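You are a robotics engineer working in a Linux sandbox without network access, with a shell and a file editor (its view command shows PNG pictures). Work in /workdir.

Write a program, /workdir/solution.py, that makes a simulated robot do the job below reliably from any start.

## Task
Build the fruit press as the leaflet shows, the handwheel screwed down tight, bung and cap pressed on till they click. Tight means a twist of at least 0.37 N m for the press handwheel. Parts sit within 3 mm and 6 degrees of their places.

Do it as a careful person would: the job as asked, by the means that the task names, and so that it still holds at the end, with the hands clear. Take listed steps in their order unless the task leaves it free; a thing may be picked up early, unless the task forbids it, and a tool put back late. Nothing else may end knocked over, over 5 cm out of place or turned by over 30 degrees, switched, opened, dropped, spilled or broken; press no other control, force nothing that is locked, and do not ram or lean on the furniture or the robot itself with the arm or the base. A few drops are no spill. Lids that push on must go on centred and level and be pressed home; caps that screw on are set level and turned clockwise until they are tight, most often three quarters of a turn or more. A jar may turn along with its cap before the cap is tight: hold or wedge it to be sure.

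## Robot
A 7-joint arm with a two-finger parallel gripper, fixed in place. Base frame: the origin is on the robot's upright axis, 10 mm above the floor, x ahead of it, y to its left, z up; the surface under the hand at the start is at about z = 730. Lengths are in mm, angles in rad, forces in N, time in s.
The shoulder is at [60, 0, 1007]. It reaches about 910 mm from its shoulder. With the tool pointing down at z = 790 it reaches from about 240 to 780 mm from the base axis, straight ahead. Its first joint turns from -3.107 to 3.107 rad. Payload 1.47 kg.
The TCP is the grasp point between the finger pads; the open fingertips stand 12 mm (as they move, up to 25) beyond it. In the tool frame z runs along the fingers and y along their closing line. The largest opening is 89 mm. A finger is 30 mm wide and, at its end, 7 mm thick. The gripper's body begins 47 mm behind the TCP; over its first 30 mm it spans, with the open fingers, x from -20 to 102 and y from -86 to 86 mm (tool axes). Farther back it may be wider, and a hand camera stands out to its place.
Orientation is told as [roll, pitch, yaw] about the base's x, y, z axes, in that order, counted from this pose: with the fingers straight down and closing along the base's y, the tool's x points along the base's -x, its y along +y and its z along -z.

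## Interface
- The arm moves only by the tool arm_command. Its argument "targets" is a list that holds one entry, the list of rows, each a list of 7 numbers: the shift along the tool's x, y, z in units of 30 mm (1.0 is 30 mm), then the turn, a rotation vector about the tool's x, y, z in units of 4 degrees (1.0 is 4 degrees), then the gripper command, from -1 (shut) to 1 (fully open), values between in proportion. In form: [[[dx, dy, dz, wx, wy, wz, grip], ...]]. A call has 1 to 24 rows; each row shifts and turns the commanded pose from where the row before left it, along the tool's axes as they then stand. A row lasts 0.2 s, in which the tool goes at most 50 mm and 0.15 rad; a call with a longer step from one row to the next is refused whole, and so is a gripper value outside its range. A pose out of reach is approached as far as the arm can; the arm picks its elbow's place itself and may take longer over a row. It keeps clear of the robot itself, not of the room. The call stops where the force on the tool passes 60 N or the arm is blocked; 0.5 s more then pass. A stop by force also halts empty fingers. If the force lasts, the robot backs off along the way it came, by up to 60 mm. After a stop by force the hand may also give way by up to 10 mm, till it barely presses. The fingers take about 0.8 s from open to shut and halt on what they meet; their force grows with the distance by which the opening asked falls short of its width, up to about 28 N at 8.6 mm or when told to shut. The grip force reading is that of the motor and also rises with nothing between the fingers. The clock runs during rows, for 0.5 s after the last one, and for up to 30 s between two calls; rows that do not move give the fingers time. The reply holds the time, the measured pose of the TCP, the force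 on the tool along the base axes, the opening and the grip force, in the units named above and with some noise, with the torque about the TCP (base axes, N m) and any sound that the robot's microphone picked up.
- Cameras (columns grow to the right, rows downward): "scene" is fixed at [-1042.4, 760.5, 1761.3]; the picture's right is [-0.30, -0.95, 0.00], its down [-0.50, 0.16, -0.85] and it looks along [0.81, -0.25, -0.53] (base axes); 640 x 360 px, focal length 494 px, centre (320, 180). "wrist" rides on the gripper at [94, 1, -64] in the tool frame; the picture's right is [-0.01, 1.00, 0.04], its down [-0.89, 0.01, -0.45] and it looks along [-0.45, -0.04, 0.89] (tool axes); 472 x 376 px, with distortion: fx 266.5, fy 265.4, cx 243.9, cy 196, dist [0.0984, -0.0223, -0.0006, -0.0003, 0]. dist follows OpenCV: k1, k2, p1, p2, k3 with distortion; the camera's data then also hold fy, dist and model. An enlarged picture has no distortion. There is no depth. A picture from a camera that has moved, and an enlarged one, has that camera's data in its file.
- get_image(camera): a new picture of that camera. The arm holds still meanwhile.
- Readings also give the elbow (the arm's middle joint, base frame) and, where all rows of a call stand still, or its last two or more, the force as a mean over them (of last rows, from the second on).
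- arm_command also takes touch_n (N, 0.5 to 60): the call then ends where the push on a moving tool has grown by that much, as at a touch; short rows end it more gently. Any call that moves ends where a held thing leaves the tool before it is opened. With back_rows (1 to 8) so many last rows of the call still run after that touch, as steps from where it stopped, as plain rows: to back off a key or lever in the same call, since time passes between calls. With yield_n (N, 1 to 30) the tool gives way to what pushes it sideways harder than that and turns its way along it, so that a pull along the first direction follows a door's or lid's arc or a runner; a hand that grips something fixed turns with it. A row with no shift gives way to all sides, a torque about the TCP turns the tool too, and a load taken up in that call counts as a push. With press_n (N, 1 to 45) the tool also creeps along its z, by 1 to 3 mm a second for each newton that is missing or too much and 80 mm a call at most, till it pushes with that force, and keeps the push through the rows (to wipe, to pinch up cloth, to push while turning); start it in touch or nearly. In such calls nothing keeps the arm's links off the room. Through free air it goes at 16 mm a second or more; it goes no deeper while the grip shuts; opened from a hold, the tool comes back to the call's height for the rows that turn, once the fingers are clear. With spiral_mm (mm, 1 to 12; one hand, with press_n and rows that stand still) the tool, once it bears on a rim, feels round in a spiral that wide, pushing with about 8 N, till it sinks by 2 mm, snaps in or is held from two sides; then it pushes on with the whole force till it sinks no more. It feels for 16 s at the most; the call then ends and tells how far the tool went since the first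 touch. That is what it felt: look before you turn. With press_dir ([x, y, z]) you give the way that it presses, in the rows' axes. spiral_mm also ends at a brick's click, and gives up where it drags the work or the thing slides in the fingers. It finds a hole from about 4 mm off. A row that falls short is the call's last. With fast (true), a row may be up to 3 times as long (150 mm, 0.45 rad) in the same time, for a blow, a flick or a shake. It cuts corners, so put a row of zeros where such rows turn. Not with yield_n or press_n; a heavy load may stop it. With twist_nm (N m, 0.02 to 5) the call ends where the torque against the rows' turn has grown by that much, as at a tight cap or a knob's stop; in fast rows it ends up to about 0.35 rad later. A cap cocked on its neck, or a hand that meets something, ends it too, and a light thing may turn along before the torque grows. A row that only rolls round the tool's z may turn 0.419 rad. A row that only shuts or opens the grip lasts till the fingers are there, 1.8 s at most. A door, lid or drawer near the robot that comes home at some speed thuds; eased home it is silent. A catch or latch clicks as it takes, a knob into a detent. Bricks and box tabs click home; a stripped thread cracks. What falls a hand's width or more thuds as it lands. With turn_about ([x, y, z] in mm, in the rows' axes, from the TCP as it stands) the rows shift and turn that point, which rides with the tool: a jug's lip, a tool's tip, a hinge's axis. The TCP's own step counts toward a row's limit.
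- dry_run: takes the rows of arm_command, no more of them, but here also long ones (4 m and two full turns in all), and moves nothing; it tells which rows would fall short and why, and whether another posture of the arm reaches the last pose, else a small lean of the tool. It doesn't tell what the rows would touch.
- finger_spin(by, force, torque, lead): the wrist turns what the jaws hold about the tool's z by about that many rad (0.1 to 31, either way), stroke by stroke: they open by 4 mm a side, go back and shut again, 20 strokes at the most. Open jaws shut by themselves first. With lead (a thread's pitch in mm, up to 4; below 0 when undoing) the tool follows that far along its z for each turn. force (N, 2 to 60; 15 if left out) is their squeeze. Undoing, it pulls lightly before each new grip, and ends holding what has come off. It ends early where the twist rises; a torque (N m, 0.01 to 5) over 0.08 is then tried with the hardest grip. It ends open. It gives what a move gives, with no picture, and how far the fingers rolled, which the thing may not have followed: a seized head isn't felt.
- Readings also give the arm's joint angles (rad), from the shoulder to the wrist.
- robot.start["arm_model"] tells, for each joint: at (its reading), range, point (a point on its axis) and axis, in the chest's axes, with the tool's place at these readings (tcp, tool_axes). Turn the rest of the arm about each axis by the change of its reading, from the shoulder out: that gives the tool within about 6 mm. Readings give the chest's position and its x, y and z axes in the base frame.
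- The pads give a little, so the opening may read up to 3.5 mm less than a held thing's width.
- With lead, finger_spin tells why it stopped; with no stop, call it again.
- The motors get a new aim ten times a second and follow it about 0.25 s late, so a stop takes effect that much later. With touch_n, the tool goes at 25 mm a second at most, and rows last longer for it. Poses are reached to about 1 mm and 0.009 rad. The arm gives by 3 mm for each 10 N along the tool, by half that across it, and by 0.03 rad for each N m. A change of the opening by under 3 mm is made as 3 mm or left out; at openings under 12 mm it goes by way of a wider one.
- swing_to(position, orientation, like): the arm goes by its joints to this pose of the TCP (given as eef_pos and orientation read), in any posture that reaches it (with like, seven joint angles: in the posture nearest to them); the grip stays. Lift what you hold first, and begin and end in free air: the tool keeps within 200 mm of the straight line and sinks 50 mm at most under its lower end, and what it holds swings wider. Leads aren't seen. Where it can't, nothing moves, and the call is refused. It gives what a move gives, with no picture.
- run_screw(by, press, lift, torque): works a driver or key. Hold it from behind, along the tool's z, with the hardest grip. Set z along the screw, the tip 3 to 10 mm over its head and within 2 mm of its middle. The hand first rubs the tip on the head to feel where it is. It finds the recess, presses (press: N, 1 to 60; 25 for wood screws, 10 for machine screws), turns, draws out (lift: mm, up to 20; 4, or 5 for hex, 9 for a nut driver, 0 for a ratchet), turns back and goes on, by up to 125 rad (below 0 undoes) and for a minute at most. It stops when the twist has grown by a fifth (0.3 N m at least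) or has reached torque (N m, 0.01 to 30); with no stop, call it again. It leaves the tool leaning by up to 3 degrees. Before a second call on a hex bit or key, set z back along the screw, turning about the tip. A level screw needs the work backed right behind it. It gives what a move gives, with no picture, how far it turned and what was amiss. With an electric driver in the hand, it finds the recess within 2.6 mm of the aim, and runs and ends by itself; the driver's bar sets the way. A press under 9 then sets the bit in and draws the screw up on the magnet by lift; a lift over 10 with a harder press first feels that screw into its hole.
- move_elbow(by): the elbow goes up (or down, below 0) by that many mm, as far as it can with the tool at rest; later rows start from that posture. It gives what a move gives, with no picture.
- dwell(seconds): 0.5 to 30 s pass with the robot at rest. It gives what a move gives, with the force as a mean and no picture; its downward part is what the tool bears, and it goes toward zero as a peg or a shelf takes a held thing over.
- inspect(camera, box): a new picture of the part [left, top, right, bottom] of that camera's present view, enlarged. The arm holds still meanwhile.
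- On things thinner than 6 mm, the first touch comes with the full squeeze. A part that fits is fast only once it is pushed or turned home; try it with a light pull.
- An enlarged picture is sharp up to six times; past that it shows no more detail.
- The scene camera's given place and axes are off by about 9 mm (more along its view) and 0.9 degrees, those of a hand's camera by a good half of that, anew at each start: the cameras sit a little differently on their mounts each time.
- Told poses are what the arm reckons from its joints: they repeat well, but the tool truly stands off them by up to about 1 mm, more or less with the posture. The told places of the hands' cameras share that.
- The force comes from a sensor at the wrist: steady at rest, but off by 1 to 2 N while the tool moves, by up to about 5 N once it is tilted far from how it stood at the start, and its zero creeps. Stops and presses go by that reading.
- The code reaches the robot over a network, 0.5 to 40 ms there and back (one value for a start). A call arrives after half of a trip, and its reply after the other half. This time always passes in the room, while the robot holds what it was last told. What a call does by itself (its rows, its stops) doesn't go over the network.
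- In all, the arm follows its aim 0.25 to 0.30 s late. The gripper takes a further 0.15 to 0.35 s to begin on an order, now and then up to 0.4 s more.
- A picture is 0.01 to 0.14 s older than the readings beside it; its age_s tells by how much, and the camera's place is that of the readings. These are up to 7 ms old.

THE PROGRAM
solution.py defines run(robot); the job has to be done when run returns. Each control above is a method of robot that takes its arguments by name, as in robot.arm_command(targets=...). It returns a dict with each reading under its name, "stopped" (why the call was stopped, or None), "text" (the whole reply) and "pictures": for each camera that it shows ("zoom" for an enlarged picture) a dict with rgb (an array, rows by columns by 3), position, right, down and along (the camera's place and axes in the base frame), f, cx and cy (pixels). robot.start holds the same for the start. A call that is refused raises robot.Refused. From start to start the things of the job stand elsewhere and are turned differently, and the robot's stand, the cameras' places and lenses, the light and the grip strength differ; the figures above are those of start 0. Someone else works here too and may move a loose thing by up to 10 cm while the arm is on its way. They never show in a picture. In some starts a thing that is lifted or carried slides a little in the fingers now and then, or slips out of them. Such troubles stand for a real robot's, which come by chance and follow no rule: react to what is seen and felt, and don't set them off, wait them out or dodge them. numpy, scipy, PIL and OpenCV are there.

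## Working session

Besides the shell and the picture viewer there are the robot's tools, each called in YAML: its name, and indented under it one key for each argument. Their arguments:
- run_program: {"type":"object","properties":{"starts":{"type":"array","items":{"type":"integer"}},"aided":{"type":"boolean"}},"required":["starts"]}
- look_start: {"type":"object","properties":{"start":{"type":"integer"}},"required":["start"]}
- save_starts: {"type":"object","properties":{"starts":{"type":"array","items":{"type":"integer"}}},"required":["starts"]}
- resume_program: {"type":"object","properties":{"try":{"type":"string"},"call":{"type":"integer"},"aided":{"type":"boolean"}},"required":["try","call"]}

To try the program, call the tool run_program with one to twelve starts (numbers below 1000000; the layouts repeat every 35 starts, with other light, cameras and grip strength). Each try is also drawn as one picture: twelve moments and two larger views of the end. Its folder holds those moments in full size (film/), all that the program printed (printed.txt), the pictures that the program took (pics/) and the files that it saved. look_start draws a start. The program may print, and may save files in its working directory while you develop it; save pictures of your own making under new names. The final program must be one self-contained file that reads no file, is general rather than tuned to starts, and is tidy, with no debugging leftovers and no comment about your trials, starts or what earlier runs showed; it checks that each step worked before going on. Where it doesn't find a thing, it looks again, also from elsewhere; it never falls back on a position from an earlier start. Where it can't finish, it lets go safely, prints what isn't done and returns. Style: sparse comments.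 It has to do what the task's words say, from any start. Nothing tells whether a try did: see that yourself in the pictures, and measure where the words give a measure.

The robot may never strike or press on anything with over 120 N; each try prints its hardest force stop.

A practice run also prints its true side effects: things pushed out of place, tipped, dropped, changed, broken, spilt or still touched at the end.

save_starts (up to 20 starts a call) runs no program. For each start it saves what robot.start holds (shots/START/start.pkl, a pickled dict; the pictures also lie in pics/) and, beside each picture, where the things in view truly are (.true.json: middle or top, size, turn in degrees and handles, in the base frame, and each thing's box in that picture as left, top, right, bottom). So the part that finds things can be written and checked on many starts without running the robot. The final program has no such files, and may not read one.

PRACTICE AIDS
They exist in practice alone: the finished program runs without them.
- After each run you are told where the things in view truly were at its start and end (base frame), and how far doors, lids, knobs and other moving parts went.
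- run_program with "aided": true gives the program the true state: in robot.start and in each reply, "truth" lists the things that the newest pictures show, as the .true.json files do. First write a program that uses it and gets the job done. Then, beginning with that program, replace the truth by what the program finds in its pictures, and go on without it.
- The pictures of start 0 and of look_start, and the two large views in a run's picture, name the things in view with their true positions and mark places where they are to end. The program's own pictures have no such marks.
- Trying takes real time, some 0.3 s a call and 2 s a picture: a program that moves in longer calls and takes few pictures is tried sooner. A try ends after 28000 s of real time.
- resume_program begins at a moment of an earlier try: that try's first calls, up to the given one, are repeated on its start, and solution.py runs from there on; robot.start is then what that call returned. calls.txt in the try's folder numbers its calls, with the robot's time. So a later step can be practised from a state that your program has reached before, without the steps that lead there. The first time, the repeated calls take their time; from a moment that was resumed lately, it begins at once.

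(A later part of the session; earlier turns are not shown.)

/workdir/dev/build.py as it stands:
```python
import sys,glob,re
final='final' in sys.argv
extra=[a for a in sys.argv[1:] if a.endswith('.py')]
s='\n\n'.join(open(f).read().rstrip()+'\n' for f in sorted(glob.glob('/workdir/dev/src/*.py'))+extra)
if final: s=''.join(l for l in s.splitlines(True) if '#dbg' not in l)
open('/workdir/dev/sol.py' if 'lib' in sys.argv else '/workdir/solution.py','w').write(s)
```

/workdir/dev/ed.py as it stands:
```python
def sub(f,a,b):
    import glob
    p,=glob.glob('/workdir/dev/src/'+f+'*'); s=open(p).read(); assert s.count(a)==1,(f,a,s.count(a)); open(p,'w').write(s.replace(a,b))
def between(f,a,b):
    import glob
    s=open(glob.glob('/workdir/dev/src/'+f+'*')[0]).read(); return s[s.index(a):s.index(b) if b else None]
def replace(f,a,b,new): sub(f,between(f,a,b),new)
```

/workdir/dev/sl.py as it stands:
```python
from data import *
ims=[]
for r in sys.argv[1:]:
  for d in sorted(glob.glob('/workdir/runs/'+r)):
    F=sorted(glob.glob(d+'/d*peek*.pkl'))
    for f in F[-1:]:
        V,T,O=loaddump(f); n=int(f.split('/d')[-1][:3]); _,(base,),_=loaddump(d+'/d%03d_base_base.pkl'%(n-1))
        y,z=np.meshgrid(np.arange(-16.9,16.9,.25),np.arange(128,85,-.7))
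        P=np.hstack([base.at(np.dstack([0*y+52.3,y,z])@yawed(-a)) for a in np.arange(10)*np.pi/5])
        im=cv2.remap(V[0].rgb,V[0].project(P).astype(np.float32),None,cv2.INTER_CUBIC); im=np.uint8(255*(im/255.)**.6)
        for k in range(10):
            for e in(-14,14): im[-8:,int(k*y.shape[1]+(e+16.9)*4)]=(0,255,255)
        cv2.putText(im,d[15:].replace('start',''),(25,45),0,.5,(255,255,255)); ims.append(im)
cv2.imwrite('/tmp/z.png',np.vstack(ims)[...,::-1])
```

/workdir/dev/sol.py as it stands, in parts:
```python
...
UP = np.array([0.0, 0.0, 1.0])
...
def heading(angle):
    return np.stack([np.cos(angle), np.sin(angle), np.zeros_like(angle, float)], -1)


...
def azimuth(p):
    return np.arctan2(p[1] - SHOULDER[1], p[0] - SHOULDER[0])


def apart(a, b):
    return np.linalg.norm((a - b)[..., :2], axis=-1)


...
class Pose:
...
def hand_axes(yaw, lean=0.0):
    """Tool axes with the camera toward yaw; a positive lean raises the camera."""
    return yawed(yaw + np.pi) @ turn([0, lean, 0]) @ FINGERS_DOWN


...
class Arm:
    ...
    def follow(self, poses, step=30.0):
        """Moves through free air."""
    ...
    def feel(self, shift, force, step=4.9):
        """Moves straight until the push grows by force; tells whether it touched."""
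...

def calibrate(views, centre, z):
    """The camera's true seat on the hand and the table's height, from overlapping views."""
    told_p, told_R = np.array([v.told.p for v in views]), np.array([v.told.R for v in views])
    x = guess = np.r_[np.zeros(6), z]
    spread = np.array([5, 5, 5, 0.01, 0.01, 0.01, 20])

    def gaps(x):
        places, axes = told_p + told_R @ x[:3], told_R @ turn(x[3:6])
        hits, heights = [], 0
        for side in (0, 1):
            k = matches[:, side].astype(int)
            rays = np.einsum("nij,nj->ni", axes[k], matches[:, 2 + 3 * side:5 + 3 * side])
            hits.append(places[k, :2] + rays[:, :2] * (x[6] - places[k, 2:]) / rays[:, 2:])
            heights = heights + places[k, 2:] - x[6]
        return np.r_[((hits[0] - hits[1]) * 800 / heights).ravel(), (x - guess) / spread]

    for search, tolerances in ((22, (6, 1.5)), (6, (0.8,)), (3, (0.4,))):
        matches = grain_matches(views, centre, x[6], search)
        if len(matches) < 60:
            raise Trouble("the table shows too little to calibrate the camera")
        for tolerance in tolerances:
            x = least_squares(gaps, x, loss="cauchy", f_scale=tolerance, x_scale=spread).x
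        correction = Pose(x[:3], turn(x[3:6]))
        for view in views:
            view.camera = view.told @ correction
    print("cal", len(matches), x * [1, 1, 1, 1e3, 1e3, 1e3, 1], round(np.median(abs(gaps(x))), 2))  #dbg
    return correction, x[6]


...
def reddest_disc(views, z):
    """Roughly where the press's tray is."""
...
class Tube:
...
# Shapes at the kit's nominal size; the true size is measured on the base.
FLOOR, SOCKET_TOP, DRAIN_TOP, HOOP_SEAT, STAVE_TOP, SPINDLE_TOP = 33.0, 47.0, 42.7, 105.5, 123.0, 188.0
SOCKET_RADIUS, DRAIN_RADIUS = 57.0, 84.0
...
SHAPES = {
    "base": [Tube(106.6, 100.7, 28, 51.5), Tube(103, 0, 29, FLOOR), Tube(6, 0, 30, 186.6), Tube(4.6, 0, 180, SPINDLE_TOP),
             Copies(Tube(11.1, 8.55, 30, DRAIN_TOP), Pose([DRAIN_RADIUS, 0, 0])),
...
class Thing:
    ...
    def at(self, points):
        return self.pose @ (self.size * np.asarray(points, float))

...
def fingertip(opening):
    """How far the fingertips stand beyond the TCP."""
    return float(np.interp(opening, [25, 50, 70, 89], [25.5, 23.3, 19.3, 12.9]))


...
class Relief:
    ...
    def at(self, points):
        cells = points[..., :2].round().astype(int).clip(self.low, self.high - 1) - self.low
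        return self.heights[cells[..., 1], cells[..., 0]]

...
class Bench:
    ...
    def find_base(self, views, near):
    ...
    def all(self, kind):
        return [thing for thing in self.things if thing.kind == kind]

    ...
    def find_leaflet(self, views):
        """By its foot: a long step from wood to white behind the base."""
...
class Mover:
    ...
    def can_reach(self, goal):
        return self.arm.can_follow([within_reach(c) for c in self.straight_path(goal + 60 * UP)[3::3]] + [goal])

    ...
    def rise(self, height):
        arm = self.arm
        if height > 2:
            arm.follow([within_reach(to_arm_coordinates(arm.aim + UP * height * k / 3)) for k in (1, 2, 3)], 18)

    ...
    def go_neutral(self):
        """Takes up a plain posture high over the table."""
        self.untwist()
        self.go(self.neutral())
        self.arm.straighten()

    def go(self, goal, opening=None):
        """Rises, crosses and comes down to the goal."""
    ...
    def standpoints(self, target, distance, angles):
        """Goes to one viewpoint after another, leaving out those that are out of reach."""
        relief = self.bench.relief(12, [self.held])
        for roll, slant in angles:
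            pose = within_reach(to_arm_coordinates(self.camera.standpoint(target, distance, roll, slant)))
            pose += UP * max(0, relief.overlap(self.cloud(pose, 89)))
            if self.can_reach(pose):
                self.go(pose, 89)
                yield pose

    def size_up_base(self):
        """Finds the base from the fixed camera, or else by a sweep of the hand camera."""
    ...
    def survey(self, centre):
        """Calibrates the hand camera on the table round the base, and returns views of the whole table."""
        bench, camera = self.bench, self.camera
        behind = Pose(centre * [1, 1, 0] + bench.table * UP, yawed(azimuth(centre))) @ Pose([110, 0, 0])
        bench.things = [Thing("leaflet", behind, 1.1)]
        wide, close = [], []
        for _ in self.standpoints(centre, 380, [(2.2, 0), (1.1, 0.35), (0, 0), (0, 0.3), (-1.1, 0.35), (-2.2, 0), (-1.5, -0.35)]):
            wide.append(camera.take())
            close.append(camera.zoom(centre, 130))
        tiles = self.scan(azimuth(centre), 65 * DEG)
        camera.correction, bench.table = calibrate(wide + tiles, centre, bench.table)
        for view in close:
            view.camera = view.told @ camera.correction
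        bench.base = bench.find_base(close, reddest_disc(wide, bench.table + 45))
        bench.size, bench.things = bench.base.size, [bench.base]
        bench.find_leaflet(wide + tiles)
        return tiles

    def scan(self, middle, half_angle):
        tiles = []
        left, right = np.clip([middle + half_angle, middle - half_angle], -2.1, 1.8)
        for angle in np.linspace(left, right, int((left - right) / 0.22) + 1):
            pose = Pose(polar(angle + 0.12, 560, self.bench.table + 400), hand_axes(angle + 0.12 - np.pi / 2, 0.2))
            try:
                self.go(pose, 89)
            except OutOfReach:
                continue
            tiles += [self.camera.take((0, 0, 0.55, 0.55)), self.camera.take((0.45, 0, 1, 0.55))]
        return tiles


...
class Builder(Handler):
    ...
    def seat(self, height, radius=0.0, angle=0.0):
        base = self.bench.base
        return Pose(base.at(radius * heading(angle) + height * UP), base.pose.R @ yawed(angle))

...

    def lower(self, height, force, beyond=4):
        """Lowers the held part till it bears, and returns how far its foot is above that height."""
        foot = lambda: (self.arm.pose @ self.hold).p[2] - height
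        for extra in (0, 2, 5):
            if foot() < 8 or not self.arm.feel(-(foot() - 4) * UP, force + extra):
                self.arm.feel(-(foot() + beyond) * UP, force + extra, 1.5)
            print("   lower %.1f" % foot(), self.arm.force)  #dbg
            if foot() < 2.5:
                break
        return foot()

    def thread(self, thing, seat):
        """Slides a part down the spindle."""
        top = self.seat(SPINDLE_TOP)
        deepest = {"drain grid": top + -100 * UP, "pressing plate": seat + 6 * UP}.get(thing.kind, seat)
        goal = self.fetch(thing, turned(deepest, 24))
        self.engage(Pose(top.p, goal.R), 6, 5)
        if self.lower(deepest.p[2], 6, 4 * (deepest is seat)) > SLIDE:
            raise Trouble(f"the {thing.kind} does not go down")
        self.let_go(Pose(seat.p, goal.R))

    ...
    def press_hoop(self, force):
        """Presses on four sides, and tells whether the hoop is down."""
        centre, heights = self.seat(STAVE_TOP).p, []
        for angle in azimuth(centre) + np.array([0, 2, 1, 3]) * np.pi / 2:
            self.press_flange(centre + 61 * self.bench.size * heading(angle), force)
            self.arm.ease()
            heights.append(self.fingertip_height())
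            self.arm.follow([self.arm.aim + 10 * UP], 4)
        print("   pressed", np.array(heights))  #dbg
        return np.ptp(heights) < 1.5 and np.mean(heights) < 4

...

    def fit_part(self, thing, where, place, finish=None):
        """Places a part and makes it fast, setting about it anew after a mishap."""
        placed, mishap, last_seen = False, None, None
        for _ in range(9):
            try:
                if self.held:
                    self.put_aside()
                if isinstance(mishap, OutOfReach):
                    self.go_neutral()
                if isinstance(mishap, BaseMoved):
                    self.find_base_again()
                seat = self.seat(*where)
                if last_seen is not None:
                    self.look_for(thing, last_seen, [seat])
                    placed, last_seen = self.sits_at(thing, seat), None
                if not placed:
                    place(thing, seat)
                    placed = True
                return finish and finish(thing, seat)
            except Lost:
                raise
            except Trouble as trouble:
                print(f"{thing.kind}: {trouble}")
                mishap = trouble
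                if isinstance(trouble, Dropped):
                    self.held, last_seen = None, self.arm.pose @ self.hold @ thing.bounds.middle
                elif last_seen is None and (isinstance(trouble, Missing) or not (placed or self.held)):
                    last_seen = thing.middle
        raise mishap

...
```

View /tmp/z.png

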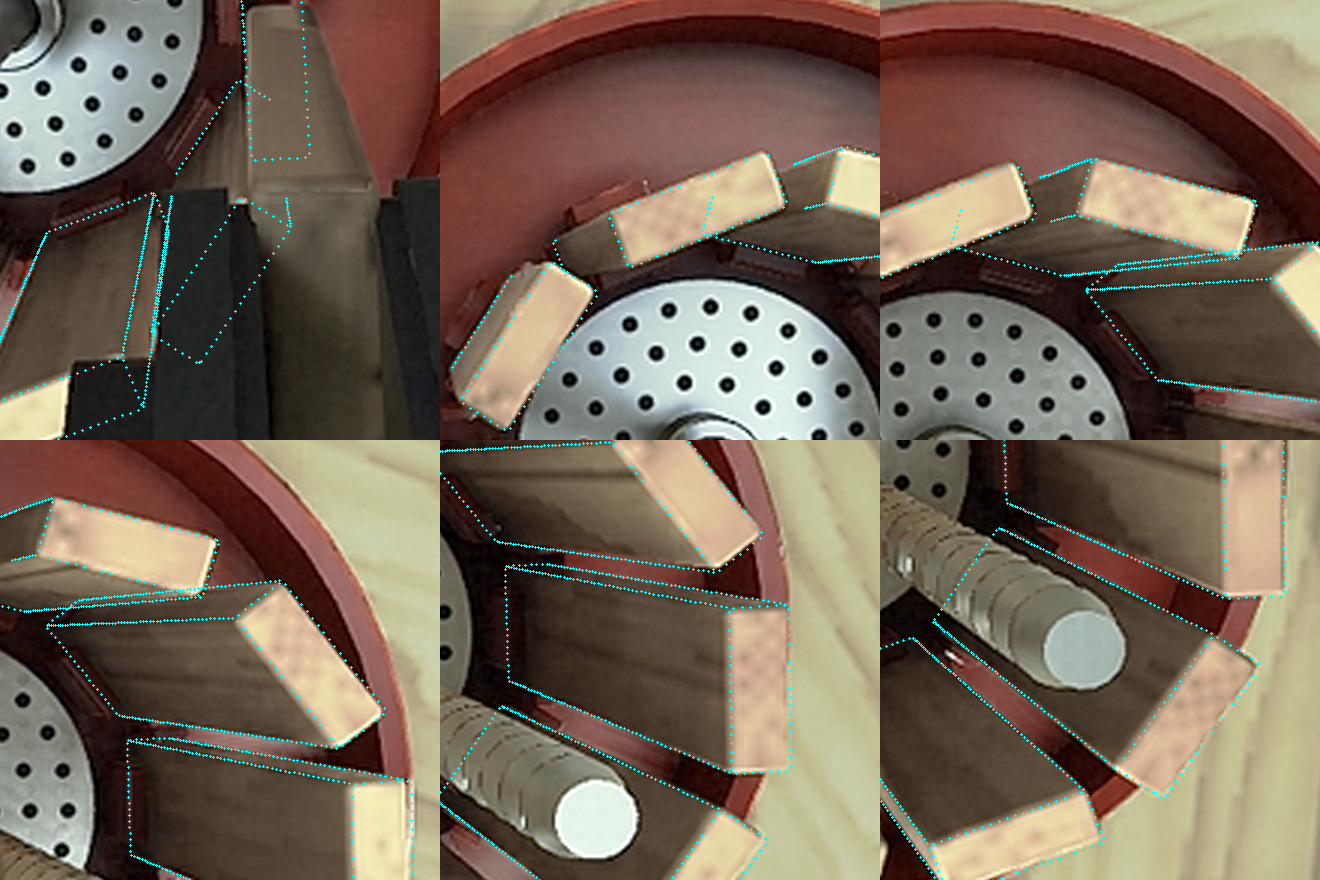

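```bash
cd /workdir/dev; python3 - <<'EOF'
from ed import *
sub('c_','''def calibrate(views, centre, z):
''','''def calibrate(views, centre, z, doubt):
''')
sub('c_','0.01, 0.01, 0.01, 20])','0.01, 0.01, 0.01, doubt])')
replace('g_','        camera.correction, bench.table = calibrate','    def scan(self',
'''        error = 0.0
        for doubt in (20, 0.001):
            camera.correction, bench.table = calibrate(wide + tiles, centre, bench.table + error, doubt)
            for view in close:
                view.camera = view.told @ camera.correction
            bench.base = bench.find_base(close, reddest_disc(wide, bench.table + 45))
            bench.size, bench.things = bench.base.size, [bench.base]
            bench.find_leaflet(wide + tiles)
            error = self.feel_rim()
            if abs(error) < 1:
                break
        return tiles

    def feel_rim(self):
        """How much higher the tray's rim is by touch than it looks."""
        arm, base = self.arm, self.bench.base
        yaw = azimuth(base.pose.p) - np.pi / 2
        pose = Pose(base.at([0, 0, RIM]) + 103.6 * base.size * heading(yaw) + (fingertip(0) - 1) * UP, hand_axes(yaw))
        self.go(pose + 150 * UP, 0)
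        arm.follow([pose + 70 * UP], 16)
        touched = not arm.feel(-58 * UP, 4) and arm.feel(-18 * UP, 2.5, 1)
        error = arm.pose.p[2] - pose.p[2]
        print("   rim", touched, "%.1f" % error, arm.force, "%.3f" % base.size)  #dbg
        self.rise(150)
        return error if touched and abs(error) < 6 else 0.0

''')
sub('d_','''FLOOR, SOCKET_TOP, DRAIN_TOP, HOOP_SEAT, STAVE_TOP, SPINDLE_TOP = 33.0, 47.0, 42.7, 105.5, 123.0, 188.0''','''FLOOR, DRAIN_TOP, SOCKET_TOP, RIM = 33.0, 42.7, 47.0, 51.5
HOOP_SEAT, STAVE_TOP, SPINDLE_TOP = 105.5, 123.0, 188.0''')
sub('d_','Tube(106.6, 100.7, 28, 51.5)','Tube(106.6, 100.7, 28, RIM)')
sub('g_','''            if self.can_reach(pose):
                self.go(pose, 89)
                yield pose
''','''            if not self.can_reach(pose):
                self.go_neutral()
                if not self.can_reach(pose):
                    continue
            self.go(pose, 89)
            yield pose
''')
sub('i_','np.mean(heights) < 4','np.mean(heights) < 5')
sub('i_','def lower(self, height, force, beyond=4):','def lower(self, height, force, beyond=8):')
sub('i_','4 * (deepest is seat)','8 * (deepest is seat)')
EOF
cat > e20.py <<'EOF'


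def run(robot):
    b = Builder(robot); b.size_up_base()
    print(" " * 2900)
EOF
python3 build.py e20.py
```

```text
(no output)
```

run_program:
  starts: [35,21,37,41]

```text
start 35: the program ran to its end; ended at 105 s after 81 calls; force stops 0; side effects: none; picture: runs/055_start35/film.png
truly, at the start (base frame, mm): oak stave middle [-2.0, 480.0, 782.0], turned -103.0 degrees; oak stave middle [40.0, 470.0, 782.0], turned -103.0 degrees; oak stave middle [82.0, 461.0, 782.0], turned -103.0 degrees; oak stave middle [123.0, 451.0, 782.0], turned -103.0 degrees; oak stave middle [165.0, 442.0, 782.0], turned -103.0 degrees; oak stave middle [13.0, 543.0, 782.0], turned -103.0 degrees; oak stave middle [54.0, 534.0, 782.0], turned -103.0 degrees; oak stave middle [96.0, 524.0, 782.0], turned -103.0 degrees; oak stave middle [138.0, 515.0, 782.0], turned -103.0 degrees; oak stave middle [179.0, 505.0, 782.0], turned -103.0 degrees; basket hoop middle [464.0, 130.0, 741.0], turned -166.0 degrees; drain grid middle [600.0, -76.0, 739.0], turned -120.0 degrees; pressing plate middle [797.0, 195.0, 761.0], turned -133.0 degrees; pressing block middle [705.0, -110.0, 741.0], turned -142.0 degrees; pressing block middle [644.0, 24.0, 741.0], turned 125.0 degrees; thrust ring middle [267.0, 198.0, 734.0], turned -125.0 degrees
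truly, at the end (base frame, mm): oak stave middle [-2.0, 480.0, 782.0], turned -103.0 degrees; oak stave middle [40.0, 470.0, 782.0], turned -103.0 degrees; oak stave middle [82.0, 461.0, 782.0], turned -103.0 degrees; oak stave middle [123.0, 451.0, 782.0], turned -103.0 degrees; oak stave middle [165.0, 442.0, 782.0], turned -103.0 degrees; oak stave middle [13.0, 543.0, 782.0], turned -103.0 degrees; oak stave middle [54.0, 534.0, 782.0], turned -103.0 degrees; oak stave middle [96.0, 524.0, 782.0], turned -103.0 degrees; oak stave middle [138.0, 515.0, 782.0], turned -103.0 degrees; oak stave middle [179.0, 505.0, 782.0], turned -103.0 degrees; basket hoop middle [464.0, 130.0, 741.0], turned -166.0 degrees; drain grid middle [600.0, -76.0, 739.0], turned -120.0 degrees; pressing plate middle [797.0, 195.0, 761.0], turned -133.0 degrees; pressing block middle [705.0, -110.0, 741.0], turned -142.0 degrees; pressing block middle [644.0, 24.0, 741.0], turned 125.0 degrees; thrust ring middle [267.0, 198.0, 734.0], turned -125.0 degrees

start 21: the program ran to its end; ended at 89 s after 81 calls; force stops 0; side effects: none; picture: runs/055_start21/film.png
truly, at the start (base frame, mm): oak stave middle [378.0, 468.0, 787.0], turned -178.0 degrees; oak stave middle [379.0, 428.0, 787.0], turned -178.0 degrees; oak stave middle [380.0, 389.0, 787.0], turned -178.0 degrees; oak stave middle [381.0, 349.0, 787.0], turned -178.0 degrees; oak stave middle [383.0, 309.0, 787.0], turned -178.0 degrees; oak stave middle [438.0, 469.0, 787.0], turned -178.0 degrees; oak stave middle [439.0, 430.0, 787.0], turned -178.0 degrees; oak stave middle [441.0, 390.0, 787.0], turned 5.0 degrees; oak stave middle [442.0, 351.0, 787.0], turned -178.0 degrees; oak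 stave middle [443.0, 311.0, 787.0], turned 3.0 degrees; basket hoop middle [493.0, -123.0, 748.0], turned -92.0 degrees; drain grid middle [698.0, -236.0, 746.0], turned -100.0 degrees; pressing plate middle [631.0, -49.0, 767.0], turned 2.0 degrees; pressing block middle [374.0, 583.0, 748.0], turned -130.0 degrees; pressing block middle [817.0, 67.0, 748.0], turned -140.0 degrees; thrust ring middle [413.0, 71.0, 742.0], turned -47.0 degrees
truly, at the end (base frame, mm): oak stave middle [378.0, 468.0, 787.0], turned -178.0 degrees; oak stave middle [379.0, 428.0, 787.0], turned -178.0 degrees; oak stave middle [380.0, 389.0, 787.0], turned -178.0 degrees; oak stave middle [381.0, 349.0, 787.0], turned -178.0 degrees; oak stave middle [383.0, 309.0, 787.0], turned -178.0 degrees; oak stave middle [438.0, 469.0, 787.0], turned -178.0 degrees; oak stave middle [439.0, 430.0, 787.0], turned -178.0 degrees; oak stave middle [441.0, 390.0, 787.0], turned 5.0 degrees; oak stave middle [442.0, 351.0, 787.0], turned -178.0 degrees; oak stave middle [443.0, 311.0, 787.0], turned 3.0 degrees; basket hoop middle [493.0, -123.0, 748.0], turned -92.0 degrees; drain grid middle [698.0, -236.0, 746.0], turned -100.0 degrees; pressing plate middle [631.0, -49.0, 767.0], turned 2.0 degrees; pressing block middle [374.0, 583.0, 748.0], turned -130.0 degrees; thrust ring middle [413.0, 71.0, 742.0], turned -47.0 degrees; press handwheel middle [578.0, -258.0, 747.0], turned 157.0 degrees

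start 37: the program ran to its end; ended at 106 s after 82 calls; force stops 0; side effects: none; picture: runs/055_start37/film.png
truly, at the start (base frame, mm): oak stave middle [120.0, 502.0, 797.0], turned -137.0 degrees; oak stave middle [147.0, 473.0, 797.0], turned -137.0 degrees; oak stave middle [174.0, 444.0, 797.0], turned -137.0 degrees; oak stave middle [200.0, 416.0, 797.0], turned -137.0 degrees; oak stave middle [227.0, 387.0, 797.0], turned -137.0 degrees; oak stave middle [164.0, 543.0, 797.0], turned -137.0 degrees; oak stave middle [191.0, 514.0, 797.0], turned -137.0 degrees; oak stave middle [218.0, 485.0, 797.0], turned -137.0 degrees; oak stave middle [244.0, 456.0, 797.0], turned -137.0 degrees; oak stave middle [271.0, 428.0, 797.0], turned -137.0 degrees; basket hoop middle [476.0, 131.0, 759.0], turned -76.0 degrees; drain grid middle [606.0, -65.0, 757.0], turned -175.0 degrees; pressing plate middle [696.0, 172.0, 777.0], turned 165.0 degrees; pressing block middle [139.0, 669.0, 759.0], turned 37.0 degrees; pressing block middle [716.0, 39.0, 759.0], turned -109.0 degrees; thrust ring middle [376.0, 171.0, 753.0], turned -171.0 degrees
truly, at the end (base frame, mm): oak stave middle [120.0, 502.0, 797.0], turned -137.0 degrees; oak stave middle [147.0, 473.0, 797.0], turned -137.0 degrees; oak stave middle [174.0, 444.0, 797.0], turned -137.0 degrees; oak stave middle [200.0, 416.0, 797.0], turned -137.0 degrees; oak stave middle [227.0, 387.0, 797.0], turned -137.0 degrees; oak stave middle [164.0, 543.0, 797.0], turned -137.0 degrees; oak stave middle [191.0, 514.0, 797.0], turned -137.0 degrees; oak stave middle [218.0, 485.0, 797.0], turned -137.0 degrees; oak stave middle [244.0, 456.0, 797.0], turned -137.0 degrees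; oak stave middle [271.0, 428.0, 797.0], turned -137.0 degrees; basket hoop middle [476.0, 131.0, 759.0], turned -76.0 degrees; drain grid middle [606.0, -65.0, 757.0], turned -175.0 degrees; pressing plate middle [696.0, 172.0, 777.0], turned 165.0 degrees; pressing block middle [139.0, 669.0, 759.0], turned 37.0 degrees; pressing block middle [716.0, 39.0, 759.0], turned -109.0 degrees; thrust ring middle [376.0, 171.0, 753.0], turned -171.0 degrees

start 41: the program ran to its end; ended at 86 s after 79 calls; force stops 0; side effects: none; picture: runs/055_start41/film.png
truly, at the start (base frame, mm): oak stave middle [619.0, 132.0, 790.0], turned 127.0 degrees; oak stave middle [586.0, 108.0, 790.0], turned 127.0 degrees; oak stave middle [554.0, 83.0, 790.0], turned 127.0 degrees; oak stave middle [521.0, 59.0, 790.0], turned 127.0 degrees; oak stave middle [489.0, 34.0, 790.0], turned 127.0 degrees; oak stave middle [656.0, 83.0, 790.0], turned 127.0 degrees; oak stave middle [624.0, 58.0, 790.0], turned 127.0 degrees; oak stave middle [591.0, 34.0, 790.0], turned 127.0 degrees; oak stave middle [559.0, 9.0, 790.0], turned 127.0 degrees; oak stave middle [526.0, -15.0, 790.0], turned 127.0 degrees; basket hoop middle [232.0, -377.0, 751.0], turned -92.0 degrees; drain grid middle [103.0, -586.0, 749.0], turned 162.0 degrees; pressing block middle [703.0, -83.0, 751.0], turned 97.0 degrees; thrust ring middle [369.0, -122.0, 745.0], turned -143.0 degrees; press handwheel middle [741.0, 110.0, 750.0], turned 105.0 degrees; fruit press pan middle [518.0, -219.0, 832.0], turned -173.0 degrees
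truly, at the end (base frame, mm): oak stave middle [619.0, 132.0, 790.0], turned 127.0 degrees; oak stave middle [586.0, 108.0, 790.0], turned 127.0 degrees; oak stave middle [554.0, 83.0, 790.0], turned 127.0 degrees; oak stave middle [521.0, 59.0, 790.0], turned 127.0 degrees; oak stave middle [489.0, 34.0, 790.0], turned 127.0 degrees; oak stave middle [656.0, 83.0, 790.0], turned 127.0 degrees; oak stave middle [624.0, 58.0, 790.0], turned 127.0 degrees; oak stave middle [591.0, 34.0, 790.0], turned 127.0 degrees; oak stave middle [559.0, 9.0, 790.0], turned 127.0 degrees; oak stave middle [526.0, -15.0, 790.0], turned 127.0 degrees; basket hoop middle [232.0, -377.0, 751.0], turned -92.0 degrees; drain grid middle [103.0, -586.0, 749.0], turned 162.0 degrees; pressing plate middle [404.0, -454.0, 770.0], turned -85.0 degrees; pressing block middle [703.0, -83.0, 751.0], turned 97.0 degrees; thrust ring middle [369.0, -122.0, 745.0], turned -143.0 degrees; press handwheel middle [741.0, 110.0, 750.0], turned 105.0 degrees
```

```bash
cd /workdir; grep -v '^ *$' runs/055_*/printed.txt | cut -c10-160
```

```text
start21/printed.txt:   untwist [-0.407, -0.494, 1.26, 2.072, -0.19, 1.201, 1.585]
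start21/printed.txt:cal 3340 [  0.2  -6.2  -4.2 -11.1   7.4  -3.6 739.4] 0.34
start21/printed.txt:   find_base 0.65
start21/printed.txt:   rim True 0.6 [ 0.1 -0.2 -0.2] 0.937
start35/printed.txt:   untwist [0.003, -0.41, 1.234, 2.08, -0.276, 1.206, 1.655]
start35/printed.txt:cal 5410 [ -5.2   3.3   6.9  -5.7   3.3   8.5 728.9] 0.44
start35/printed.txt:   find_base 0.59
start35/printed.txt:   rim True 2.9 [-0.2 -0.4  0.2] 1.016
start35/printed.txt:cal 5384 [ -5.3   2.6   4.1  -8.1   3.6   9.5 731.8] 0.52
start35/printed.txt:   find_base 0.62
start35/printed.txt:   rim True 0.2 [-0.2 -0.7  0.9] 1.016
start37/printed.txt:cal 5565 [  3.1  -1.3   1.4  -0.7  -0.7 -12.5 749.7] 0.33
start37/printed.txt:   find_base 0.69
start37/printed.txt:   rim True 1.3 [-0.2  0.2  0.4] 0.932
start37/printed.txt:cal 5621 [  3.   -1.4   0.2  -1.3  -0.6 -12.  751. ] 0.37
start37/printed.txt:   find_base 0.68
start37/printed.txt:   rim True -0.1 [-0.3  0.   0.3] 0.932
start41/printed.txt:cal 4342 [ -4.6   1.2  -2.6   4.9   4.8  13.4 741.8] 0.33
start41/printed.txt:   find_base 0.61
start41/printed.txt:   rim True 0.6 [-0.1 -0.3  0.5] 0.963
```

```bash
cd /workdir/dev; python3 - <<'EOF'
from ed import *
sub('g_','(fingertip(0) - 1) * UP','fingertip(0) * UP')
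sub('g_','if abs(error) < 1:','if abs(error) < 0.8:')
sub('i_','''    def fit_part(self, thing''','''    def trade_stave(self, thing):
        """Goes on with a stave from the rack instead, which may make room round one that is hemmed in."""
        distance = lambda stave: apart(stave.middle, self.seat(0).p)
        loose = [stave for stave in self.bench.all("stave") if distance(stave) > 110]
        if thing in loose and len(loose) > 1:
            spare = min((stave for stave in loose if stave is not thing), key=distance)
            thing.pose, spare.pose = spare.pose, thing.pose

    def fit_part(self, thing''')
sub('i_','''                mishap = trouble
''','''                if isinstance(trouble, OutOfReach) and isinstance(mishap, OutOfReach) and not self.held:
                    self.trade_stave(thing)
                mishap = trouble
''')
EOF
python3 build.py; tail -3 ../runs/054_start45/calls.txt | cut -c1-200
```

```text
1165 1651.2 s arm_command
1166 1652.0 s arm_command
1167 1653.0 s swing_to
```

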